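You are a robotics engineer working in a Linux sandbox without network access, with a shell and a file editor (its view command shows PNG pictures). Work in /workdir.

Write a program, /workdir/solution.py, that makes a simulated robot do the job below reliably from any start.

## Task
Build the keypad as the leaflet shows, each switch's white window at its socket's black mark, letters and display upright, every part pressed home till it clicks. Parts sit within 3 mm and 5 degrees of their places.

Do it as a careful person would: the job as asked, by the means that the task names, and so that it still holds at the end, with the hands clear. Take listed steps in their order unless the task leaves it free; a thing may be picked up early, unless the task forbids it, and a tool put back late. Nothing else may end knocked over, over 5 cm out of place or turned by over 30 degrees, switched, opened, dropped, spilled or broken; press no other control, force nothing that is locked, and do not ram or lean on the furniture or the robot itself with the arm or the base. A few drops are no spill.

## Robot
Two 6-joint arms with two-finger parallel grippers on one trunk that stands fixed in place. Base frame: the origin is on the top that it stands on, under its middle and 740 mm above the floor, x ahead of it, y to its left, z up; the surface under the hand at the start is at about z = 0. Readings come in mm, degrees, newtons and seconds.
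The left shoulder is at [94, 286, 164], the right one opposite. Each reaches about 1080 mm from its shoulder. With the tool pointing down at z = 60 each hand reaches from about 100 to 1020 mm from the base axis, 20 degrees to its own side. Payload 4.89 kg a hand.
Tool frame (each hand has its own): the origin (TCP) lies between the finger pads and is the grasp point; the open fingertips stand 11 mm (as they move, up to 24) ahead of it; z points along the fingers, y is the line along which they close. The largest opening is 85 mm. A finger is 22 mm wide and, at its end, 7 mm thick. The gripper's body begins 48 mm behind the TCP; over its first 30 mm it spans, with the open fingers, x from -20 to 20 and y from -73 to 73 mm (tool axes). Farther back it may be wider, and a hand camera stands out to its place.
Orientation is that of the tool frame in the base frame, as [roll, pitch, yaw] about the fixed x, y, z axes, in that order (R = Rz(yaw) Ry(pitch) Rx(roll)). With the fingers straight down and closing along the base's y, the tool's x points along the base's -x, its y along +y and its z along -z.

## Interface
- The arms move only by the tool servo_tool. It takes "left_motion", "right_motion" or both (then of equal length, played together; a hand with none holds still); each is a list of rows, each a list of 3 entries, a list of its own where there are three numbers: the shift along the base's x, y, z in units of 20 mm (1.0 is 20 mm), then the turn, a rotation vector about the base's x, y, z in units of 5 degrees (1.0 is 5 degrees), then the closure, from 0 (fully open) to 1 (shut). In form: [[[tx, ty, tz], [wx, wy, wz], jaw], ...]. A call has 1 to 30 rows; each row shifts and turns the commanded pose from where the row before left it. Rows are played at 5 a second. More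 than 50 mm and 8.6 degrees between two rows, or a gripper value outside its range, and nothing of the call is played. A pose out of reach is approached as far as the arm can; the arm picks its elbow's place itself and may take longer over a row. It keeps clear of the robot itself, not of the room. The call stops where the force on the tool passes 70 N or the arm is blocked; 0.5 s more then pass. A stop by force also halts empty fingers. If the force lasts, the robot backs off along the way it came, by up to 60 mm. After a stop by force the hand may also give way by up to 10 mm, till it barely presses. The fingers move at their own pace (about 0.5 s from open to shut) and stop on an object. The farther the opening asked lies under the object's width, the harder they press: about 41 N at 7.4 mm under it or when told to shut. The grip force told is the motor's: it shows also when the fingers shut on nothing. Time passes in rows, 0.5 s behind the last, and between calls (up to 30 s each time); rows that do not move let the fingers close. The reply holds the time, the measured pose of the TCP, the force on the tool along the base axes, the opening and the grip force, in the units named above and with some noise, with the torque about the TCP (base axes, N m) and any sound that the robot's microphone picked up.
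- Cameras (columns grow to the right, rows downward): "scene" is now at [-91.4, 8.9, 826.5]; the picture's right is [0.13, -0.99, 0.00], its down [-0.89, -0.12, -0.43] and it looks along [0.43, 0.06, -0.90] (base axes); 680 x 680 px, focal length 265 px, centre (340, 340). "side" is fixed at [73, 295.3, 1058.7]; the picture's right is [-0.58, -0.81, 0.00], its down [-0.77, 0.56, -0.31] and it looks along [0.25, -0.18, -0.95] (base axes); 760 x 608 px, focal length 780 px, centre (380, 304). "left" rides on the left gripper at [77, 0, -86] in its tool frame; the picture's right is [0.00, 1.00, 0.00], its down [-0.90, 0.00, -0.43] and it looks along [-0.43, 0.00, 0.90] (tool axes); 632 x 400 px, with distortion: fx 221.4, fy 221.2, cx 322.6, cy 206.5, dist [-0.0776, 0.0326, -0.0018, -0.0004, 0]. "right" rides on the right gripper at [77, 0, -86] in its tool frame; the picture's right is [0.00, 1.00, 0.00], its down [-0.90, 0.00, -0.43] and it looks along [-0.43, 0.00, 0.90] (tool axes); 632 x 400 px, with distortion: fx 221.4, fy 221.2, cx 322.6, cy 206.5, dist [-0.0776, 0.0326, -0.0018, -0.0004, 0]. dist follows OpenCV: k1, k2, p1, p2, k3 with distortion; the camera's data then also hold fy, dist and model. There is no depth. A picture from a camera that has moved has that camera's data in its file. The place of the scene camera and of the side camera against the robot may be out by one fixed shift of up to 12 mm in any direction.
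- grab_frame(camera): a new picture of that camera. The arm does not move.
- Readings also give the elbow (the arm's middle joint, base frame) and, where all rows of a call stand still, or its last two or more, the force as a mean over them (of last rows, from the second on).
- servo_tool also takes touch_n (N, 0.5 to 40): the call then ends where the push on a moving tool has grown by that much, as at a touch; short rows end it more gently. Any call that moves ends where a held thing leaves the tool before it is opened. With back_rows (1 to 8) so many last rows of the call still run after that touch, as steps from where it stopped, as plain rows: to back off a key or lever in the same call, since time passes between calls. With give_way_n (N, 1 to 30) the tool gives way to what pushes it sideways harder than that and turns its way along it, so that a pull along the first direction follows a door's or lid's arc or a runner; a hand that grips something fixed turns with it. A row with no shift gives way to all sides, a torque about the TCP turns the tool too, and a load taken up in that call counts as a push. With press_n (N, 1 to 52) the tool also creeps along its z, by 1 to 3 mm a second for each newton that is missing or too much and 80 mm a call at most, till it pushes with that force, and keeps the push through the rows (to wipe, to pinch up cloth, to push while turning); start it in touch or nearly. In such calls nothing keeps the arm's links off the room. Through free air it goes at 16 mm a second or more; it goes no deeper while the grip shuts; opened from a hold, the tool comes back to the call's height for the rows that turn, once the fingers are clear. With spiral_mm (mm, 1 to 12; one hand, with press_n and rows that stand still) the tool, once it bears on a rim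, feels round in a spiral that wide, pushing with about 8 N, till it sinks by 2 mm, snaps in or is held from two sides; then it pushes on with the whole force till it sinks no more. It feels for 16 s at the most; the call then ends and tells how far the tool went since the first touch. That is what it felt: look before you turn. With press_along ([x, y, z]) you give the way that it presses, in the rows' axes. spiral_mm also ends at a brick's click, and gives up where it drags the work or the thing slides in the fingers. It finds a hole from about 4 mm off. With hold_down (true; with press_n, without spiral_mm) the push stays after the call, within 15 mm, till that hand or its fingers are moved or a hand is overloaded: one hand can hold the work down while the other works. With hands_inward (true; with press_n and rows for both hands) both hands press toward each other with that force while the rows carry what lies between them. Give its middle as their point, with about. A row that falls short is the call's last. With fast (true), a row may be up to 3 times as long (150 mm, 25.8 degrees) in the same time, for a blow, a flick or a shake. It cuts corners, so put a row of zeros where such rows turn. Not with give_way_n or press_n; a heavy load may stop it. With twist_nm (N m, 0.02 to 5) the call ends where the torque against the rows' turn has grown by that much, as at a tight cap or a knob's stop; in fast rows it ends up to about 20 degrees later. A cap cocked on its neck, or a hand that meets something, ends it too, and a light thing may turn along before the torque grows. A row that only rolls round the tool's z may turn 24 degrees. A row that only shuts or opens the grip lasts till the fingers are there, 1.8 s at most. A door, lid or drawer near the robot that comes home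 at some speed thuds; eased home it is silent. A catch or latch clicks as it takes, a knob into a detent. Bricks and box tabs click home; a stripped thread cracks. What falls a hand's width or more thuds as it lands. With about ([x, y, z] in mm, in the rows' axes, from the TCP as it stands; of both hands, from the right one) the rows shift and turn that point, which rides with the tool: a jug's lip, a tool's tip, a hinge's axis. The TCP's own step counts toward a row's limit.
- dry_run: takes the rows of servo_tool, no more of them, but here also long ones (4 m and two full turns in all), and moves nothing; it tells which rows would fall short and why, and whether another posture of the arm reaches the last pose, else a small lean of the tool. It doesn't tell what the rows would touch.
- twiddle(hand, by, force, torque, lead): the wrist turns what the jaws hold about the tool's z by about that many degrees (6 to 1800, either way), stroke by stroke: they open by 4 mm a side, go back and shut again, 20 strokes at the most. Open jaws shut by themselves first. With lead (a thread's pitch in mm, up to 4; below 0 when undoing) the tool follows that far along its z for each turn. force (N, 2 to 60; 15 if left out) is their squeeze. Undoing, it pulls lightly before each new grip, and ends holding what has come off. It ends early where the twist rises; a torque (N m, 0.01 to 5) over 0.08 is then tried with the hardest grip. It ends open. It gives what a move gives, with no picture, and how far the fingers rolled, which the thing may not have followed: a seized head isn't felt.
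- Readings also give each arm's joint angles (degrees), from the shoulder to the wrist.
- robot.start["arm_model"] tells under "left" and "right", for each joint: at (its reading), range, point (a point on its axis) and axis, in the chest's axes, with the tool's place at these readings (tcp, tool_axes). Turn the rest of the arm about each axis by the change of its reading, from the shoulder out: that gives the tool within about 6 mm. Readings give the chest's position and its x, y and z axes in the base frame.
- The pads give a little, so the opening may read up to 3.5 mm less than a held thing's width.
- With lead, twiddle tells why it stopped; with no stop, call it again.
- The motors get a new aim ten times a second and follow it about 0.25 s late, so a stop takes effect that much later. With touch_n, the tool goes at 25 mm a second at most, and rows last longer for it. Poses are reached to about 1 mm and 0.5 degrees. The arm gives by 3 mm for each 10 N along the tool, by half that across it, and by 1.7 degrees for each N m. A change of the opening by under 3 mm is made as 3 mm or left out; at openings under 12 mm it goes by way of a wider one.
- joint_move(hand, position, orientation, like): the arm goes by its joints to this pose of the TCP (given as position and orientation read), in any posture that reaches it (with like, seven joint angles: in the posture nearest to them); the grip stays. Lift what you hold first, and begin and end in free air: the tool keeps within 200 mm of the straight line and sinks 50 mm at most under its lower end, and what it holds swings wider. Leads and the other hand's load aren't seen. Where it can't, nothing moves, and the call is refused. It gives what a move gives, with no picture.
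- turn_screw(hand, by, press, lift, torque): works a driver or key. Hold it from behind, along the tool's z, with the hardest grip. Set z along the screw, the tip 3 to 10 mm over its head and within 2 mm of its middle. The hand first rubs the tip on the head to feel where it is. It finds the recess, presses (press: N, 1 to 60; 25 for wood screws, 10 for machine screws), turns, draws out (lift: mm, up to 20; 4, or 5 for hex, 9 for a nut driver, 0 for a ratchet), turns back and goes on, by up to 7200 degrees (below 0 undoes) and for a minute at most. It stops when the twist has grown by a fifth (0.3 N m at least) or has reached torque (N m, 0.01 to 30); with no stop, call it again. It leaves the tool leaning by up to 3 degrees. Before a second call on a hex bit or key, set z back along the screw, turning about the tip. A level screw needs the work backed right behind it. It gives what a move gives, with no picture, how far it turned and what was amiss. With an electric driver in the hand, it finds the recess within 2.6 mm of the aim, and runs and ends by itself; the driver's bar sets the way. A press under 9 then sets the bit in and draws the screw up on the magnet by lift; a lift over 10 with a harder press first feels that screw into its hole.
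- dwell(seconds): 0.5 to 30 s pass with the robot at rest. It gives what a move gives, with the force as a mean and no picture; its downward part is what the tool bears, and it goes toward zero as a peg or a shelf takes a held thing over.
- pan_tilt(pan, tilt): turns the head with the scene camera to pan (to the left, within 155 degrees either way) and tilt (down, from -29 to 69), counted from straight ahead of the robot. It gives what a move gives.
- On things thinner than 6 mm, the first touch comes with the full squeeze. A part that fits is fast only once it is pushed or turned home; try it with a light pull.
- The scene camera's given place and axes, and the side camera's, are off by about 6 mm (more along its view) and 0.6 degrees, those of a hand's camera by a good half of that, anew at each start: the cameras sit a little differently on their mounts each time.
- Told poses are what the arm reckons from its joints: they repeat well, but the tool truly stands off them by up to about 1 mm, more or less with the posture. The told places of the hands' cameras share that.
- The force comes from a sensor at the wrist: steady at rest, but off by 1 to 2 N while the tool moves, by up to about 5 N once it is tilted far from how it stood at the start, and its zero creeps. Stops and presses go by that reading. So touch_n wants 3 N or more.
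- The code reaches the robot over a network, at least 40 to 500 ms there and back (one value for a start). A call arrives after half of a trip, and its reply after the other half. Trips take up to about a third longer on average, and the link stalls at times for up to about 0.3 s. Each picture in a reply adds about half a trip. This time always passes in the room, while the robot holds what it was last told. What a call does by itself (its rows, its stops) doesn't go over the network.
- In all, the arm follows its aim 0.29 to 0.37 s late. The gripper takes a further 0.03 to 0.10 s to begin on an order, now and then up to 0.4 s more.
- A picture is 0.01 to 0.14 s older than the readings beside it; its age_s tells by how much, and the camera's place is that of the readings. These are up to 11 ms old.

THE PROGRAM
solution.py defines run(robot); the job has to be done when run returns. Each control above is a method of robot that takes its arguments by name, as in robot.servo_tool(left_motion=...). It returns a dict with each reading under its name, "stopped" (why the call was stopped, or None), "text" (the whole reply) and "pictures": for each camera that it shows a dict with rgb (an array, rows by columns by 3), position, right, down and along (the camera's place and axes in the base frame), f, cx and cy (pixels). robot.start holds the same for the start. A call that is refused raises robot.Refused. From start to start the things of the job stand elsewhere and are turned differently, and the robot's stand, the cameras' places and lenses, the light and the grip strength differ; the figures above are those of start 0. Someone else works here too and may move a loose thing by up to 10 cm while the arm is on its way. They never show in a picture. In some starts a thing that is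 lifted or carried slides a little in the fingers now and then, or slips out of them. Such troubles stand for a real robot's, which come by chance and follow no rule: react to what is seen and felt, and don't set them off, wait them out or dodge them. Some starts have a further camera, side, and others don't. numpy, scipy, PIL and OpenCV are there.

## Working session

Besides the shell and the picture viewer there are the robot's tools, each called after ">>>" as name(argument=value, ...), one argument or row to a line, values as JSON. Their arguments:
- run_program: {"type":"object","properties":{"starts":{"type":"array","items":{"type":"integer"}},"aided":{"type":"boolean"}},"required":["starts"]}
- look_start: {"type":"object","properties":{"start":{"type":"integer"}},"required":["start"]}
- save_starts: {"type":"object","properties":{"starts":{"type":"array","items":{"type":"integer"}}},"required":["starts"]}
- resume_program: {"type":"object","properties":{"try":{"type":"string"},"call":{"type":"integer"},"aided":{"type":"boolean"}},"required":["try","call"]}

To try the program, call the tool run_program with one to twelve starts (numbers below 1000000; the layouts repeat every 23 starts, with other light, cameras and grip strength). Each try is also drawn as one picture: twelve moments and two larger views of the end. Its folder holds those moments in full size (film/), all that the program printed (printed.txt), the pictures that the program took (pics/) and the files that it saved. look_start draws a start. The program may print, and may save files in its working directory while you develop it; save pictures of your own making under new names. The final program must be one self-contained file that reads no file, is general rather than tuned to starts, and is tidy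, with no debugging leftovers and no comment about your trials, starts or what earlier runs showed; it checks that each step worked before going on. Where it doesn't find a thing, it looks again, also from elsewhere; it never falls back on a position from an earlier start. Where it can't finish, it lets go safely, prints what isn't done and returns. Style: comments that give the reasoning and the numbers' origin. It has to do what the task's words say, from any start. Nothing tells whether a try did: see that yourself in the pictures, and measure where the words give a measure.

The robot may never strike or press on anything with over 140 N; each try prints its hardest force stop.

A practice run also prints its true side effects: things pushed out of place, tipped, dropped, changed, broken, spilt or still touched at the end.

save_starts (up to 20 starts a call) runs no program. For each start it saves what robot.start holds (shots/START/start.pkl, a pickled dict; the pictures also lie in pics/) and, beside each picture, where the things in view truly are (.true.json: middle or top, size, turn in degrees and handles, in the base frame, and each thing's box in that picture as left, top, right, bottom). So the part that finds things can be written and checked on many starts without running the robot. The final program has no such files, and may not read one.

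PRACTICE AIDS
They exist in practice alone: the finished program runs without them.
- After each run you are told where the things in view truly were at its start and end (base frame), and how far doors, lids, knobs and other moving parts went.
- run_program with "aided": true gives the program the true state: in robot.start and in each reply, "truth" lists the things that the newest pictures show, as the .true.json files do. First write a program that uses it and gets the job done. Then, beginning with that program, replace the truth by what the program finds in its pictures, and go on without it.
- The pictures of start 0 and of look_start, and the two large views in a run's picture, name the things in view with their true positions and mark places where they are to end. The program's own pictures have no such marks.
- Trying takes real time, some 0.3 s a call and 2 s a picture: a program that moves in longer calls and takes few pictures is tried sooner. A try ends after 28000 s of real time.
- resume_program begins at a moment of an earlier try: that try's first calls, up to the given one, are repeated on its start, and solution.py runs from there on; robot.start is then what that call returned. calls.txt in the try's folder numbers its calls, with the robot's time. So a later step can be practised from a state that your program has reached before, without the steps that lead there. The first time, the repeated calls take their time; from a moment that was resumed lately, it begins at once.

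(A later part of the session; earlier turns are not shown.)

```bash
cd /workdir; cat src/00*.py src/05*.py src/10*.py src/20*.py src/30*.py 2>/dev/null
```

```text
import time as _time, pickle as _pickle  # dev
_LOG = open("log.txt", "w", buffering=1) if __name__ != "S" else None  # dev
def say(*a): print(*[round(float(x), 2) if isinstance(x, (float, np.floating)) else x for x in a], file=_LOG)  # dev
_DBG = []  # dev
import itertools
from collections import Counter, namedtuple
from functools import cache

import cv2
import numpy as np
from numpy.linalg import inv, norm
from scipy.ndimage import gaussian_filter1d, map_coordinates
from scipy.optimize import least_squares
from scipy.spatial.transform import Rotation

HANDS = ("left", "right")
OTHER = {"left": "right", "right": "left"}
UP = np.array([0.0, 0.0, 1.0])


class Setback(Exception):
    """A step did not work and may be tried again; the text says what was found."""


class DeadEnd(Exception):
    """The job cannot go on."""


# ---------------------------------------------------------------------- geometry
# Lengths are in mm, angles in degrees, and poses are 4 x 4 matrices.

def pose(at=(0, 0, 0), turn=(0, 0, 0)):
    """The pose at a point, turned by a rotation vector."""
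    T = np.eye(4)
    T[:3, :3] = cv2.Rodrigues(np.radians(np.array(turn, float)))[0]
    T[:3, 3] = at
    return T


def level(x, y, z, yaw):
    return pose((x, y, z), (0, 0, yaw))


def apply(T, points):
    return np.asarray(points, float) @ T[:3, :3].T + T[:3, 3]


def moved(T, shift=(0, 0, 0), turn=(0, 0, 0)):
    """T shifted along, and turned in place about, the base's axes."""
    out = pose(turn=turn) @ T
    out[:3, 3] = T[:3, 3] + shift
    return out


def change(start, end):
    """The shift and the turn that moved() needs to get from one pose to another."""
    turn = Rotation.from_matrix(end[:3, :3] @ start[:3, :3].T).as_rotvec(degrees=True)
    return end[:3, 3] - start[:3, 3], turn


def line(start, end, stride, twist):
    """Evenly spaced poses after start, up to end, at most stride mm and twist degrees apart."""
    shift, turn = change(start, end)
    count = int(max(norm(shift) / stride, norm(turn) / twist)) + 1
    return [moved(start, shift * k / count, turn * k / count) for k in range(1, count + 1)]


def yaw_of(T):
    return np.degrees(np.arctan2(T[1, 0], T[0, 0]))


def tilt_of(T):
    return np.degrees(np.arccos(np.clip(T[2, 2], -1, 1)))


def wrapped(angle):
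    return (angle + 180) % 360 - 180


class Box:
    """A box grown by a radius, which also serves as a rod or a ball.

    The arm is to stay gap away from it.
    """

    def __init__(self, frame, half, radius=0.0, gap=3.0):
        self.frame, self.half = frame, np.array(half, float)
        self.radius, self.gap = radius, gap

    @classmethod
    def rod(cls, start, end, radius, gap=3.0):
        along = np.subtract(end, start)
        axis = np.cross(UP, along)
        angle = np.degrees(np.arctan2(norm(axis), along[2]))
        frame = pose(np.add(start, end) / 2, axis / (norm(axis) + 1e-9) * angle)
        return cls(frame, (0, 0, norm(along) / 2), radius, gap)

    def local(self, points):
        return (points - self.frame[:3, 3]) @ self.frame[:3, :3]

    def distance(self, points):
        """From its surface to each point; negative inside."""
        beyond = np.abs(self.local(points)) - self.half
        return norm(np.maximum(beyond, 0), axis=-1) + np.minimum(beyond.max(-1), 0) - self.radius

    def hides(self, eye, points):
        """Whether it lies between the eye and each point."""
        start = self.local(eye)
        way = self.local(points) - start + 1e-9
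        reach = self.half + self.radius
        low, high = (-reach - start) / way, (reach - start) / way
        enter, leave = np.minimum(low, high).max(-1), np.maximum(low, high).min(-1)
        crossed = (enter < leave) & (leave > 0) & (enter < 1)
        if self.radius and crossed.any():      # its corners are round: try along the crossing
            steps = np.linspace(np.maximum(enter[crossed], 0), np.minimum(leave[crossed], 1), 9)
            passed = eye + steps[..., None] * (points[crossed] - eye)
            crossed[crossed] = self.distance(passed).min(0) < 0
        return crossed


# ------------------------------------------------------------------------ an arm
# Sizes and joint ranges are the right arm's in robot.start["arm_model"]; the left one is its
# mirror image. A posture is six numbers: the base joint's angle, the wrist's distance ahead of
# the base axis, the TCP's height, the wrist's pitch and the last two joint angles. A straight
# line between two postures swings round the base at an even height and never winds a joint up.

MIRROR = {"right": np.array([1.0, 1, 1]), "left": np.array([1.0, -1, 1])}
SHOULDER = np.array([60.0, -420, 164])
UPPER_ARM, FOREARM, WRIST_ASIDE, WRIST_AHEAD, WRIST_TO_TCP = 425.0, 392.0, 134.0, 100.0, 242.0
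JOINT_LOW = np.array([-170, -95, 2, -66, -170, -175]) + 2
JOINT_HIGH = np.array([170, 112, 164, 273, 170, 175]) - 2
POSTURE_MM = np.array([8, 1, 1, 4, 4, 2])      # rough travel of the hand for a unit of each number

WIDEST = 85.0
FINGER_HALF = 11.0                              # half a finger's width
FINGERS_DOWN = pose(turn=(0, 180, 0))
LENS = np.array([76.8, 0, -86.15])              # the hand camera in the tool frame, as the robot tells it
CAMERA = pose(LENS, (0, -25.48, 0)) @ level(0, 0, 0, 90)


def fingertip(opening):
    """How far the tips stand ahead of the TCP, as felt on the bench at several openings."""
    return np.interp(opening, [0, 16, 30, 45, 60, 85], [23.9, 24.3, 23.6, 21.8, 18.9, 10.9])


def posture_of(hand, tool):
    """The posture that puts the TCP at a pose. Skeleton tells whether the arm can take it."""
    m = MIRROR[hand]
    x_axis, z_axis = tool[:3, 0] * m, tool[:3, 2] * m
    wrist = tool[:3, 3] * m - WRIST_TO_TCP * z_axis - SHOULDER
    ahead = np.sqrt(max(wrist[0] ** 2 + wrist[1] ** 2 - WRIST_ASIDE ** 2, 0))
    swing = np.arctan2(wrist[1], wrist[0]) - np.arctan2(WRIST_ASIDE, ahead)
    out = np.array([np.cos(swing), np.sin(swing), 0])
    pitch = np.arctan2(-z_axis @ out, -z_axis[2])
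    link = np.cos(pitch) * out - np.sin(pitch) * UP
    bend = np.arccos(np.clip(z_axis @ np.cross(UP, out), -1, 1))
    roll = np.arctan2(-x_axis @ np.cross(z_axis, link), -x_axis @ link)
    return np.array([wrapped(np.degrees(swing)), ahead, tool[2, 3], *np.degrees([pitch, bend, roll])])


class Skeleton:
    """Where an arm's links are in each of a list of postures."""

    def __init__(self, hand, postures):
        postures = np.atleast_2d(postures)
        swing, _, _, pitch, bend, roll = np.radians(postures).T[..., None]
        out = np.cos(swing) * [1, 0, 0] + np.sin(swing) * [0, 1, 0]
        aside = np.cross(UP, out)
        link = np.cos(pitch) * out - np.sin(pitch) * UP
        z_axis = np.cross(aside, link) * np.sin(bend) + aside * np.cos(bend)
        x_axis = -link * np.cos(roll) - np.cross(z_axis, link) * np.sin(roll)
        rise = postures[:, 2:3] - WRIST_TO_TCP * z_axis[:, 2:] - SHOULDER[2]
        wrist = SHOULDER + postures[:, 1:2] * out + WRIST_ASIDE * aside + rise * UP
        span_out = postures[:, 1:2] - WRIST_AHEAD * np.cos(pitch)
        span_up = rise + WRIST_AHEAD * np.sin(pitch)
        elbow_cos = (span_out ** 2 + span_up ** 2 - UPPER_ARM ** 2 - FOREARM ** 2) / (2 * UPPER_ARM * FOREARM)
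        fold = np.arccos(np.clip(elbow_cos, -1, 1))
        lean = np.arctan2(span_out, span_up) - np.arctan2(FOREARM * np.sin(fold), UPPER_ARM + FOREARM * elbow_cos)
        joints = np.degrees(np.hstack([swing, lean, fold, lean + fold - pitch, bend, roll]))
        # An arm that is almost straight, or a wrist near its singular line, moves badly.
        self.possible = (np.all((joints > JOINT_LOW) & (joints < JOINT_HIGH), axis=1) & (joints[:, 2] > 14)
                         & (np.abs(joints[:, 4] - 90) < 65) & (postures[:, 1] > 40))

        m = MIRROR[hand]
        self.tools = np.tile(np.eye(4), (len(postures), 1, 1))
        self.tools[:, :3] = np.stack([x_axis * m, np.cross(z_axis * m, x_axis * m), z_axis * m,
                                      (wrist + WRIST_TO_TCP * z_axis) * m], axis=-1)
        # Links as rods (start, end, radius), with radii measured in pictures of the arm.
        shoulder = SHOULDER + 0 * out
        elbow = shoulder + UPPER_ARM * (np.sin(lean) * out + np.cos(lean) * UP)
        knee = wrist - WRIST_AHEAD * link
        forearm_end = knee - 127 * aside
        self.trunk, self.outer = ([(a * m, b * m, r) for a, b, r in rods] for rods in (
            [(shoulder - 164 * UP, shoulder - 134 * UP, 72), (shoulder - 134 * UP, shoulder + 15 * UP, 62),
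             (shoulder, shoulder + 155 * aside, 62), (shoulder + 138 * aside, elbow + 138 * aside, 58)],
            [(elbow + 138 * aside, elbow, 62), (elbow, forearm_end, 48), (forearm_end, knee + 20 * aside, 42),
             (knee - 20 * link, wrist, 42)]))

    def in_base(self, points):
        """Points of the tool frame, for every posture."""
        return np.einsum("nij,kj->nki", self.tools[:, :3, :3], points) + self.tools[:, None, :3, 3]


def hand_rods(opening):
    """The gripper as rods in the tool frame, as the other hand's camera shows it."""
    tip, half = fingertip(opening), opening / 2
    rods = [((0, 0, -125), (0, 0, -280), 42), ((0, -12, -75), (0, 12, -75), 28),        # body, palm
            ((82, 0, -100), (40, 0, -118), 18), ((-47, 0, -92), (-47, 0, -108), 18)]    # camera, plug
    for side in (-1, 1):
        knuckle, joint = (0, side * (43 + opening / 7), -74), (0, side * (half + 16), tip - 52)
        rods += [(joint, knuckle, 20), ((-7, side * (half + 6), tip - 22), (7, side * (half + 6), tip - 22), 7)]
        rods += [((x, side * (half + 3.5), tip - 3), (x, side * (half + 3.5), tip - 36), 3.6) for x in (-8, 0, 8)]
    return [(np.array(a, float), np.array(b, float), r) for a, b, r in rods]


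def balls_along(start, end, radius):
    """Centres of balls that fill a rod, or the same rod in several postures."""
    count = int(np.max(norm(end - start, axis=-1)) / max(0.9 * radius, 8)) + 2
    return np.linspace(start, end, count, axis=-2)


def arm_boxes(hand, posture, opening, gap=45.0):
    """An arm at rest, as an obstacle. The robot itself keeps some 35 mm between its arms."""
    bones = Skeleton(hand, posture)
    links = [Box.rod(a[0], b[0], r, gap) for a, b, r in bones.trunk + bones.outer]
    return links + [Box.rod(*apply(bones.tools[0], [a, b]), r, gap) for a, b, r in hand_rods(opening)]


# The head's mast: foot, bracket and the leaning pole, as the hand cameras show them.
MAST = [Box(pose((0, 0, 20)), (0, 0, 20), 49, gap=14), Box(pose((-24, 0, 96)), (96, 25, 9), gap=10),
        Box.rod((-8, 0, 105), (-160, 0, 770), 22, gap=25)]
SELF_GAP = 23.0          # what dry_run wants between a hand and its own base, shoulder or upper arm


def clearance(hand, postures, opening, boxes, floor, load=None):
    """For each posture, how much room the arm has beyond what it must keep; negative if too little.

    The hand is to stay over the height floor. load is the middle of a held part, in the tool frame.
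    """
    bones = Skeleton(hand, postures)
    rods = hand_rods(opening) + ([] if load is None else [(load, load, 14)])
    groups = [(bones.in_base(balls_along(a, b, r)), r) for a, b, r in rods]
    groups += [(balls_along(a, b, r), r) for a, b, r in bones.outer[::-1]]
    centres = np.concatenate([g for g, _ in groups], axis=1)
    radii = np.concatenate([np.full(g.shape[1], r) for g, r in groups])
    room = (centres[..., 2] - radii).min(1) - floor
    for box in boxes:
        room = np.minimum(room, (box.distance(centres) - radii).min(1) - box.gap)
    free = sum(g.shape[1] for g, _ in groups[:len(rods) + 1])     # the hand and the wrist's last link
    for start, end, radius in bones.trunk:
        along, offsets = (end - start)[:, None], centres[:, :free] - start[:, None]
        share = np.clip((offsets * along).sum(-1) / (along ** 2).sum(-1), 0, 1)
        apart = norm(offsets - share[..., None] * along, axis=-1) - radii[:free] - radius
        room = np.minimum(room, apart.min(1) - SELF_GAP)
    return np.where(bones.possible, room, -1000.0)


# ---------------------------------------------------------------------- pictures

class View:
    """A picture, its camera's pose, and the parts of the robot that were in the way."""

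    def __init__(self, picture, mount=np.eye(4), blockers=(), hand=None):
        self.rgb = np.ascontiguousarray(np.asarray(picture["rgb"])[..., :3], np.uint8)
        axes = np.array([picture["right"], picture["down"], picture["along"]], float).T
        self.told = pose(picture["position"], Rotation.from_matrix(axes).as_rotvec(degrees=True))
        self.frame = self.told @ mount
        self.focal = np.array([picture["f"], picture.get("fy", picture["f"])], float)
        self.centre = np.array([picture["cx"], picture["cy"]], float)
        self.bending = np.array(picture.get("dist", [0] * 5), float)
        self.blockers, self.hand = list(blockers), hand
        self.tool = None        # the pose of the hand that bears the camera

    @property
    def eye(self):
        return self.frame[:3, 3]

    def pale(self):
        """Green and blue together: white things stand out from wood in these."""
        return self.rgb[..., 1:].mean(2, dtype=np.float32)

    def project(self, points, frame=None):
        frame = self.frame if frame is None else frame
        seen = (points - frame[:3, 3]) @ frame[:3, :3]
        depth = np.maximum(seen[..., 2], 1e-3)
        x, y = np.clip(seen[..., 0] / depth, -5, 5), np.clip(seen[..., 1] / depth, -5, 5)
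        k1, k2, p1, p2, k3 = self.bending
        r2 = x * x + y * y
        grown = 1 + r2 * (k1 + r2 * (k2 + r2 * k3))
        return self.centre + self.focal * np.stack([x * grown + 2 * p1 * x * y + p2 * (r2 + 2 * x * x),
                                                    y * grown + 2 * p2 * x * y + p1 * (r2 + 2 * y * y)], -1)

    def rays(self, pixels):
        straight = cv2.undistortPointsIter(
            ((np.reshape(pixels, (-1, 1, 2)) - self.centre) / self.focal), np.eye(3), self.bending,
            None, None, (cv2.TERM_CRITERIA_COUNT, 20, 0)).reshape(-1, 2)
        rays = np.c_[straight, np.ones(len(straight))] @ self.frame[:3, :3].T
        return rays / norm(rays, axis=1, keepdims=True)

    def on_plane(self, pixels, z):
        """Where the pixels' rays come down to a height; far away if they never do."""
        rays = self.rays(pixels)
        return self.eye + rays * ((z - self.eye[2]) / np.minimum(rays[:, 2:], -1e-3))

    def sees(self, points, boxes=(), border=4):
        points = np.atleast_2d(points)
        pixels = self.project(points)
        seen = np.all((pixels > border) & (pixels < np.array(self.rgb.shape[1::-1]) - 1 - border), -1)
        for box in [*self.blockers, *boxes]:
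            seen[seen] = ~box.hides(self.eye, points[seen])
        return seen

    def sample(self, image, points):
        """The image's values at a grid of points in space."""
        return cv2.remap(image, self.project(points).astype(np.float32), None, cv2.INTER_LINEAR)


def grid(xs, ys, z):
    return np.stack([*np.meshgrid(xs, ys), np.full((len(ys), len(xs)), float(z))], -1)


def rectangle_edges(middle, half, spacing, bright_inside):
    """Spots on a level rectangle's sides, each with a step along the side and one to its brighter face."""
    edges = []
    for axis, side in itertools.product((0, 1), (-1, 1)):
        out, along = side * np.eye(3)[axis], np.eye(3)[1 - axis]
        count = max(1, int(2 * half[1 - axis] / spacing))
        for share in (np.arange(count) + 1) / (count + 1) * 2 - 1:
            spot = np.array(middle) + out * half[axis] + along * share * half[1 - axis]
            edges.append([spot, spot + 0.1 * along, spot + (-0.1 if bright_inside else 0.1) * out])
    return np.array(edges)


def find_edges(view, edges, reach, boxes):
    """For edges expected in a picture: which were found, at what pixels, and the way across them."""
    spot, along, bright = np.moveaxis(view.project(edges), 1, 0)
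    across = (along - spot)[:, ::-1] * [-1, 1]
    across *= (np.sign(((bright - spot) * across).sum(1)) / (norm(across, axis=1) + 1e-9))[:, None]
    offsets = np.arange(-reach, reach + 0.01, 0.25)
    lines = spot[:, None] + offsets[:, None] * across[:, None]
    levels = map_coordinates(view.pale(), [lines[..., 1], lines[..., 0]], order=3, mode="nearest")
    slopes = 4 * gaussian_filter1d(levels, 2, axis=1, order=1)
    peak, rows = slopes[:, 1:-1].argmax(1) + 1, np.arange(len(edges))
    before, top, after = (slopes[rows, peak + k] for k in (-1, 0, 1))
    offset = offsets[peak] + 0.125 * (before - after) / np.minimum(before - 2 * top + after, -1e-6)
    expected = view.sees(edges[:, 0], boxes)
    found = expected & (top > 0.08 * levels.max(1) + 2) & (np.abs(offset) < reach - 0.3)
    return expected, found, spot + offset[:, None] * across, across


def fit_edges(views, edges, guess, reaches, slack, boxes=(), remount=False):
    """The level pose that lays a thing's edges on those in the pictures, and the share that agree.

    slack is how far x, y, z and yaw may be from the guess. With remount, the error of the camera's
    mount is found too, and each picture may be off by the arm's own error of about 0.4 mm.
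    """
    slack = np.r_[slack, [3, 3, 3, 0.5, 0.5, 0.5] + [0.4] * 3 * len(views) if remount else []]

    def unpack(x):
        mount = pose(x[4:7], x[7:10]) if remount else None
        frames = [moved(view.told @ mount, x[10 + 3 * k:13 + 3 * k]) if remount else view.frame
                  for k, view in enumerate(views)]
        return moved(guess, x[:3], (0, 0, x[3])), mount, frames

    def misses(x):
        thing, _, frames = unpack(x)
        spots = apply(thing, edges[:, 0])
        return np.concatenate([((view.project(spots[found], frame) - pixels[found]) * across[found]).sum(1)
                               for view, frame, (_, found, pixels, across) in zip(views, frames, marks)])

    x, thing, mount = np.zeros(len(slack)), guess, None
    for reach in reaches:
        marks = [find_edges(view, apply(thing, edges), reach, boxes) for view in views]
        x = least_squares(lambda x: np.r_[misses(x), 0.3 * x / slack], x, loss="soft_l1", f_scale=0.3).x
        thing, mount, frames = unpack(x)
        for view, frame in zip(views, frames):
            view.frame = frame
    # Long sides agree even with a thing that has slid along them, so the few crosswise edges are
    # counted apart. Half of these will do: a frame's side seen at a graze often does not show.
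    is_crosswise = np.abs(edges[:, 1, 1] - edges[:, 0, 1]) > 0.05
    expected, found = (np.concatenate([is_crosswise[mark[k]] for mark in marks]) for k in (0, 1))
    agreeing = found[np.abs(misses(x)) < reaches[-1] / 2]
    return thing, min(len(agreeing) / max(len(expected), 30), 2 * agreeing.sum() / max(expected.sum(), 8)), mount
```

```bash
cd /workdir; cat src/40*.py src/50*.py
```

```text
# ------------------------------------------------- the bench, the leaflet and the case
# The case's frame lies on its plate, x along the row of keys and y toward the display, which is
# also the side of the sockets' black marks. All sizes were measured in hand-camera pictures.

PLATE_Z = 22.3
SOCKETS = [(side * 24 + 19.05 * k, -19.0) for side, first in ((-1, -3), (1, 0)) for k in range(first, first + 4)]
DISPLAY_AT, SHAFTS = (0.0, 24.0), [(-99.0, 20.0), (99.0, 20.0)]
FRAME_HALF, FRAME_HEIGHT, SHAFT_HEIGHT = (23.3, 13.0), 3.0, 13.0        # the display's frame; the knobs' shafts

# The leaflet's frame lies in the middle of its foot, x toward the wall. Its sheet leans back.
SHEET_WIDTH, SHEET_HEIGHT, STAND_DEPTH = 424.0, 314.0, 195.0
SHEET = pose(turn=(0, -61, 0)) @ pose((SHEET_HEIGHT / 2, 0, 0))
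LEAFLET_MARGIN = 8.0        # kept clear of it, unless a part lies right beside it
SHEET_EDGES = apply(SHEET, rectangle_edges((0, 0, 0), (SHEET_HEIGHT / 2, SHEET_WIDTH / 2), 14, True))


def tint(rgb):
    """Colour without brightness: the logarithms of red and of blue over green."""
    levels = np.log(np.asarray(rgb, np.float32) + 6)
    return levels[..., [0, 2]] - levels[..., 1:2]


def find_bench(view):
    """The bench top's least and greatest x and y: as far as its colour goes on."""
    xs, ys = np.arange(-400, 1100, 5.0), np.arange(-1100, 1100, 5.0)
    colours = tint(view.sample(cv2.blur(view.rgb, (3, 3)), grid(xs, ys, 0)))
    inner_x, inner_y = (xs > 100) & (xs < 400), np.abs(ys) < 550
    wood = norm(colours - np.median(colours[inner_y][:, inner_x], axis=(0, 1)), axis=-1) < 0.15
    xs, ys = xs[wood[inner_y].mean(0) > 0.25], ys[wood[:, inner_x].mean(1) > 0.25]
    return np.array([[xs[0], ys[0]], [xs[-1], ys[-1]]])


def match_leaflet(views, middle, reach, yaws, cell):
    """The pose near middle at which the sheet's outline has paper inside it and something darker outside.

    Gives it with the mean contrast (a logarithm, 0.3 at most).
    """
    spots, inward = SHEET_EDGES[::2, 0], 10 * (SHEET_EDGES[::2, 2] - SHEET_EDGES[::2, 0])
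    steps = np.arange(-reach, reach + 1, cell)
    places = grid(middle[0] + steps, middle[1] + steps, 0).reshape(-1, 1, 3)
    images = [np.log(cv2.GaussianBlur(view.pale(), (0, 0), 1) + 6) for view in views]
    best = (None, -np.inf)
    for yaw in yaws:
        contrasts = []
        for view, image in zip(views, images):
            seen = view.sees(apply(level(*middle[:2], 0, yaw), spots), border=15) | (view.hand is None)
            inside, outside = (view.sample(image, places + apply(level(0, 0, 0, yaw), (spots + side * inward)[seen]))
                               for side in (cell, -cell)) if seen.any() else np.zeros((2, len(places), 0))
            contrasts.append(np.clip(inside - outside, -0.3, 0.3))
        scores = np.hstack(contrasts).sum(1) / max(np.hstack(contrasts).shape[1], 20)
        if scores.max() > best[1]:
            best = (level(*places[scores.argmax(), 0], yaw), scores.max())
    return best


def match_case(view, middle, reach, yaws, cell, boxes=()):
    """The case's pose within reach of middle, from its pattern seen from above, and the match (0 to 1)."""
    spots = grid(np.arange(-136, 137, cell), np.arange(-56, 57, cell), 0)[..., :2]
    pattern = np.full(spots.shape[:2], 0.55, np.float32)
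    patches = [((0, 0), (125, 46), 0.2), ((0, 0), (121, 42), 1), (DISPLAY_AT, (23, 13), 0.15)]
    for at, half, shade in patches + [(socket, (7.1, 7.1), 0.15) for socket in SOCKETS]:
        pattern[np.all(np.abs(spots - at) <= half, -1)] = shade
    count = int((reach + 140) / cell)
    steps = cell * np.arange(-count, count + 1)
    plane = grid(middle[0] + steps, middle[1] + steps, PLATE_Z)
    top = view.sample(view.pale(), plane)
    seen = view.sees(plane.reshape(-1, 3), boxes).reshape(top.shape)
    if not seen.any():
        return None, 0.0
    usual = float(np.median(top[seen]))
    top[~seen] = usual
    top += np.random.default_rng(0).normal(0, 0.03 * usual, top.shape).astype(np.float32)   # blank areas match nothing
    top, pattern = (cv2.GaussianBlur(image, (0, 0), 1) for image in (top, pattern))
    best = (None, 0.0)
    for yaw in yaws:
        turned = cv2.warpAffine(top, cv2.getRotationMatrix2D((count, count), float(yaw), 1), top.shape,
                                borderValue=usual)
        _, score, _, corner = cv2.minMaxLoc(cv2.matchTemplate(turned, pattern, cv2.TM_CCOEFF_NORMED))
        if score > best[1]:
            x, y = steps[list(corner)] - spots[0, 0]
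            best = (level(*middle[:2], PLATE_Z, yaw) @ pose((x, y, 0)), score)
    return best


class Room:
    """What is known to stand on the bench."""

    def __init__(self):
        self.bench = self.leaflet = self.case = None
        self.doubt = 45.0       # how far off the leaflet may be; at first only the head's camera has seen it
        self.margin = LEAFLET_MARGIN
        self.spots = []         # loose parts and trays
        self.fitted = []        # the steps that are done

    def tall_boxes(self):
        """Things that stand in the way of arms and of eyes."""
        if self.leaflet is None:
            return list(MAST)
        gap, half_width = self.margin + self.doubt, SHEET_WIDTH / 2
        return MAST + [Box(self.leaflet @ SHEET @ pose((0, 0, -10)), (SHEET_HEIGHT / 2 + 3, half_width, 12), gap=gap),
                       Box(self.leaflet @ pose((STAND_DEPTH - 65, 0, 60)), (65, half_width, 60), gap=gap),
                       Box(pose((self.bench[1, 0] + 200, 0, 0)), (200, 2000, 2000), gap=30)]      # the wall

    def fittings(self):
        """What stands on the case's plate."""
        sizes = {DISPLAY_AT: (*np.subtract(FRAME_HALF, 0.3), FRAME_HEIGHT - 0.1),
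                 **dict.fromkeys(SHAFTS, (3, 3, SHAFT_HEIGHT))}
        return ([Box(self.case @ pose((*at, 0)), half, gap=1.5) for at, half in sizes.items()]
                + [self.fitted_box(step) for step in self.fitted])

    def home(self, step):
        return self.case @ pose((*step.at, SEATS[step.shape.kind].home))

    def fitted_box(self, step):
        return Box(self.home(step) @ pose(step.shape.middle), step.shape.half, gap=1.5)

    def case_box(self):
        return Box(self.case @ pose((0, 0, -PLATE_Z / 2)), (125, 46, PLATE_Z / 2), gap=0)

    def boxes(self, but=None):
        on_case = [] if self.case is None else [self.case_box(), *self.fittings()]
        return self.tall_boxes() + on_case + [spot.box() for spot in self.spots if spot is not but]

    def floors_at(self, place):
        """The heights that a part there may be lying at: the bench's, a tray's or its holes', the plate's."""
        floors = [0.0]
        if any(spot.colour == "tray" and spot.box().distance(place) < 14 for spot in self.spots):
            floors += [2 * TRAY_HALF[2], 2 * TRAY_HALF[2] + SEATS["switch"].home]
        return floors + [PLATE_Z] * bool(self.case_box().distance(place) < 15)

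    def case_edges(self, eye=None):
        """Edges of the white plate, of its empty sockets and, for a given eye, round the display's frame."""
        edges = [rectangle_edges((0, 0, 0), (121, 42), 6, True)]
        edges += [rectangle_edges((*at, 0), (7.1, 7.1), 3.5, False) for at in SOCKETS[len(self.fitted):]]
        if eye is not None:
            foot = rectangle_edges((*DISPLAY_AT, 0), FRAME_HALF, 3.5, False)
            faces_away = ((apply(inv(self.case), eye) - foot[:, 0]) * (foot[:, 2] - foot[:, 0])).sum(1) < 0
            edges.append(foot + FRAME_HEIGHT * faces_away[:, None, None] * UP)
        return np.concatenate(edges)

    def shows(self, view, points, border=8):
        """Which points on the bench a picture shows well enough to find a part there."""
        shown = np.all((points[:, :2] > self.bench[0] - 15) & (points[:, :2] < self.bench[1]), 1)
        shown &= norm(points - view.eye, axis=1) < min(600, 2.4 * view.eye[2])
        shown[shown] = view.sees(points[shown], self.tall_boxes(), border)
        return shown


# ---------------------------------------------------------------------- the hands

PARKED = np.array([-145.0, 380, 330, 0, 90, 0])     # swung back, its shoulder clear of the work
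AJAR = 30.0                                         # the opening of an empty hand on its way
TRAVEL_FLOOR = 30.0                                 # over any loose part, known or not
TRAVEL_SPARE = 12.0                                 # a moving arm strays from its line


class Hands:
    """Moves one arm at a time, the other being parked, and takes the pictures.

    Every move starts from the measured pose, so errors of the commanded one never add up.
    """

    def __init__(self, robot, room):
        self.robot, self.room, self.reply = robot, room, robot.start
        self.asked = dict.fromkeys(HANDS, AJAR)
        self.mount = dict.fromkeys(HANDS, np.eye(4))
        self.bias = dict.fromkeys(HANDS, np.zeros(3))
        self.gaps = dict.fromkeys(HANDS, np.diag([0.3, 0.3, 0.3, 0.05, 0])[:4])     # see tool_of
        self.load = dict.fromkeys(HANDS)        # a held part's middle, in the tool frame
        self.snapped = False                    # whether a snap has been heard
        self.active = None
        self.random = np.random.default_rng(0)

    def tool(self, hand):
        turn = Rotation.from_euler("xyz", self.reply[hand + "_orientation"], degrees=True)
        return pose(self.reply[hand + "_position"] + self.bias[hand], turn.as_rotvec(degrees=True))

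    def posture(self, hand):
        return posture_of(hand, self.tool(hand))

    def width(self, hand):
        return min(self.reply[hand + "_grip_width"], WIDEST)

    def force(self, hand):
        return np.array(self.reply[hand + "_ft_force"], float)

    def rows(self, hand, path):
        steps = [change(a, b) for a, b in zip([self.tool(hand), *path], path)]
        return [[(shift / 20).tolist(), (turn / 5).tolist(), 1 - self.asked[hand] / WIDEST] for shift, turn in steps]

    def call(self, control, **arguments):
        """Uses one of the robot's controls, and listens for a part that snaps home."""
        try:
            reply = getattr(self.robot, control)(**arguments)
        except self.robot.Refused as refusal:
            raise Setback(f"{control} was refused: {refusal}") from refusal
        self.snapped |= any(line.startswith("heard") and "snap" in line for line in reply["text"].splitlines())
        return reply

    def send(self, hand, rows, **options):
        """Plays rows as they are; False if they were stopped or fell short."""
        self.reply = self.call("servo_tool", **{hand + "_motion": rows}, **options)
        lines = self.reply["text"].splitlines()  # dev
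        if self.reply["stopped"] and "as much as was asked" not in self.reply["stopped"] or "out of reach" in self.reply["text"]: say("    stop:", self.reply["stopped"], [l[:200] for l in lines if "out of reach" in l])  # dev
        return not self.reply["stopped"] and "out of reach" not in self.reply["text"]

    def play(self, hand, path, still=1, **options):
        """Goes through the poses, a row each, or more where they lie too far apart for one."""
        path = [tool for a, b in zip([self.tool(hand), *path], path) for tool in line(a, b, 48, 8.4)]
        rows = self.rows(hand, path + path[-1:] * still)
        return all(self.send(hand, rows[first:first + 30], **options) for first in range(0, len(rows), 30))

    def slide(self, hand, goal, step=15.0, still=1, **options):
        """Goes to a pose in a straight line."""
        return self.play(hand, line(self.tool(hand), goal, step, 6), still, **options)

    def shift(self, hand, by, step=15.0, still=1, **options):
        return self.slide(hand, moved(self.tool(hand), by), step, still, **options)

    def grip(self, hand, opening):
        self.asked[hand] = float(opening)
        self.play(hand, [self.tool(hand)], still=2)

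    def settle(self, hand, goal, within=0.25):
        """Comes down to a near pose exactly. The joints ignore steps under 1 mm, so corrections go by way of a bob."""
        self.slide(hand, goal)
        for _ in range(3):
            shift, turn = change(self.tool(hand), goal)
            if norm(shift[:2]) < within and abs(shift[2]) < 3 * within and norm(turn) < 0.4:
                break
            self.play(hand, [moved(goal, height * UP) for height in (6, 6, 3, 1, 0)])

    # -- ways through free air

    def room_at(self, hand, postures, opening=None, floor=TRAVEL_FLOOR, boxes=None, loaded=True):
        """clearance() among the things in the room; the other arm counts as parked once work has begun."""
        other = OTHER[hand]
        standing = arm_boxes(other, PARKED if self.active else self.posture(other), self.width(other))
        boxes = self.room.boxes() if boxes is None else boxes
        opening = self.width(hand) if opening is None else opening
        return clearance(hand, postures, opening, boxes + standing, floor, self.load[hand] if loaded else None)

    def route(self, hand, end, spare):
        """Postures from here to end with straight, clear ways between them, or None."""
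        start = self.posture(hand)
        at_ends = self.room_at(hand, [start, end])

        def is_clear(a, b):
            way = np.linspace(a, b, int(norm((b - a) * POSTURE_MM) / 20) + 2)
            from_ends = norm((way[:, None] - [start, end]) * POSTURE_MM, axis=-1)
            needed = np.minimum(spare, (at_ends - 1.5 + 0.1 * from_ends).min(1))    # tight ends are eased away from
            return all(np.all(self.room_at(hand, way[k::4]) >= needed[k::4]) for k in (2, 0, 1, 3) if k < len(way))

        def raised(posture, height):
            return np.r_[posture[:2], max(height, posture[2]), posture[3:]]

        def detours():
            yield []
            for height in (90, 130, 200, 290, 380):
                yield [raised(start, height), raised(end, height)]
            for spread in np.linspace(0.1, 1, 250):
                ahead, height = self.random.uniform((200, 70), (650, 380))
                ways = [p + spread * self.random.uniform(size=6) * ([p[0], ahead, height, 0, 90, p[5]] - p)
                        + spread * self.random.normal(size=6) * [12, 0, 0, 0, 0, 25] for p in (start, end)]
                yield ways[:1] + [np.r_[(start[0] + end[0]) / 2, ahead, height, 0, 90, (start[5] + end[5]) / 2]] * (
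                    self.random.uniform() < 0.5) + ways[1:]

        if at_ends[1] < -1:
            return None
        for vias in detours():
            postures = [start, *vias, end]
            if all(is_clear(a, b) for a, b in zip(postures, postures[1:])):
                for k in range(len(vias), 0, -1):
                    if is_clear(postures[k - 1], postures[k + 1]):
                        del postures[k]
                return postures
        return None

    def legs(self, hand, postures):
        """The poses of each straight way, a row apart: 45 mm and 8 degrees, less when low."""
        legs = []
        for a, b in zip(postures, postures[1:]):
            tools = Skeleton(hand, np.linspace(a, b, 9)).tools
            stride = 45 if min(a[2], b[2]) > 110 else 30
            rows = max(max(norm(shift) / stride, norm(turn) / 8) for shift, turn in map(change, tools, tools[1:]))
            legs.append(list(Skeleton(hand, np.linspace(a, b, int(8 * rows) + 2)[1:]).tools))
        return legs

    def plan(self, hand, goal, beyond=()):
        """Legs to goal that the robot agrees to, with the poses beyond it, or None."""
        for spare in (TRAVEL_SPARE, 2.5 * TRAVEL_SPARE):
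            postures = self.route(hand, posture_of(hand, goal), spare)
            if postures is None:
                say("    no route", hand, self.posture(hand).round(), posture_of(hand, goal).round(), self.room_at(hand, [self.posture(hand), posture_of(hand, goal)]))  # dev
                break
            legs = self.legs(hand, postures)
            skip = sum(map(len, legs)) // (28 - len(legs) - len(beyond)) + 1
            path = [tool for leg in legs for tool in leg[::-skip][::-1]] + list(beyond)
            answer = self.call("dry_run", **{hand + "_motion": self.rows(hand, path)})
            if "fall short" not in answer["text"]:
                return legs
            say("    dry run:", len(path), answer["text"][:200], posture_of(hand, goal).round(), self.room_at(hand, [posture_of(hand, goal)]))  # dev
        return None

    def follow(self, hand, legs):
        for leg in legs:
            self.play(hand, leg, still=int(leg is legs[-1]))
            if self.reply["stopped"] or norm(change(self.tool(hand), leg[-1])[0]) > 8:
                raise Setback(f"the {hand} arm did not get there ({self.reply['stopped'] or 'out of reach'})")

    def go(self, hand, goal):
        legs = self.plan(hand, goal)
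        if legs is None:
            raise Setback(f"the {hand} arm has no clear way")
        self.follow(hand, legs)

    def park(self, hand):
        if norm((self.posture(hand) - PARKED) * POSTURE_MM) > 50:
            self.go(hand, Skeleton(hand, PARKED).tools[0])

    def use(self, hand):
        if self.active:
            self.park(self.active if self.active != hand else OTHER[hand])
        self.active = hand

    # -- looking

    def picture(self, camera):
        picture = self.call("grab_frame", camera=camera)["pictures"][camera]
        arms = [box for hand in HANDS for box in arm_boxes(hand, self.posture(hand), self.width(hand))]
        if camera not in HANDS:
            return View(picture, blockers=arms)
        lens = apply(self.tool(camera), LENS)
        if self.load[camera] is not None:
            arms.append(Box(self.tool(camera) @ pose(self.load[camera]), (8, 0, 0), 15))
        view = View(picture, self.mount[camera], [box for box in arms if box.distance(lens) > 8], camera)
        view.tool = self.tool_of(view)
        return view

    def tool_of(self, view):
        """The tool's pose that goes with a hand camera's.

        The tool's readings differ from it by a steady fraction of a millimetre, and the camera may be
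        set forward along its axis. Both are fitted to all pictures so far; the first rows of gaps
        say that both are likely small.
        """
        hand, along, tool = view.hand, view.told[:3, 2], view.told @ inv(CAMERA)
        gaps = np.vstack([self.gaps[hand], np.c_[np.eye(3), along, tool[:3, 3] - self.reply[hand + "_position"]]])
        fit = np.linalg.lstsq(gaps[:, :4], gaps[:, 4], rcond=None)[0]
        self.gaps[hand], self.bias[hand] = gaps, fit[:3]
        return moved(tool, -fit[3] * along)

    def viewpoints(self, hand, point, distance, lean, avoid, off_axis):
        """Free tool poses from which the hand's camera sees a point, each with its room, the best first.

        lean is the wanted turn of the tool about its y; at 25 the camera looks straight down.
        The point lies off_axis degrees from the tool's z toward the fingers, which begin at 35.
        Directions of view near those in avoid are put last.
        """
        sight = apply(pose(turn=(0, -off_axis, 0)), UP)
        tools, costs = [], []
        for farther, leaning, yaw in itertools.product((1, 1.15, 1.4, 1.8), (0, 20, -20, 40, 60), range(0, 360, 20)):
            tool = level(*point, yaw) @ pose(turn=(0, lean + leaning, 0)) @ FINGERS_DOWN
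            tools.append(tool @ pose(-LENS - farther * distance * sight))
            alike = max([tool[:3, :3] @ sight @ (point - eye) / norm(point - eye) for eye in avoid], default=-1)
            apart = np.degrees(np.arccos(np.clip(alike, -1, 1)))
            costs.append(1000 * (farther - 1) + 8 * abs(leaning) + 15 * max(0, 40 - apart))
        postures = np.array([posture_of(hand, tool) for tool in tools])
        room = self.room_at(hand, postures)
        costs += 0.2 * norm((postures - self.posture(hand)) * POSTURE_MM, axis=1) - 8 * np.minimum(room, 15)
        costs += 8 * np.maximum(postures[:, 0] - 100, 0)        # swung that far, the arm is boxed in by the mast
        around = point + 12 * np.array([[1, 0, 0], [-1, 0, 0], [0, 1, 0], [0, -1, 0]])
        lenses = np.array([apply(tool, LENS) for tool in tools])
        for box in self.room.boxes():       # neighbours may hide its foot; what lies under the point does not
            if box.distance(point) < 80 and not box.hides(point + 50 * UP, point[None] - 20 * UP)[0]:
                costs += 60 * sum(box.hides(foot, lenses) for foot in around - 5 * UP)
        for k in np.argsort(costs):
            if room[k] > 2:
                boxes = self.room.tall_boxes() + arm_boxes(hand, postures[k], 0)[:4]
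                if not any(box.hides(lenses[k], around).any() for box in boxes):
                    yield tools[k], room[k]

    def look(self, point, distance, lean, off_axis, avoid=(), hands=None):
        """A picture of a point, taken by the first of the hands that gets a view of it, or None."""
        point = np.array(point, float)
        for hand in hands or self.nearest_first(point):
            refused = []        # after a refusal only roomier poses are worth asking about
            for tool, room in self.viewpoints(hand, point, distance, lean, avoid, off_axis):
                if len(refused) < 6 and room > min(max(refused, default=0), 10 * len(refused)) + 2:
                    self.use(hand)
                    if legs := self.plan(hand, tool):
                        self.follow(hand, legs)
                        return self.picture(hand)
                    refused.append(room + 3)
        return None

    def nearest_first(self, point):
        """The arm on the point's side comes first; near the middle, the one at work."""
        lead = {"left": 120, "right": -120, None: 0}[self.active]
        return HANDS if point[1] + lead > 0 else HANDS[::-1]
```

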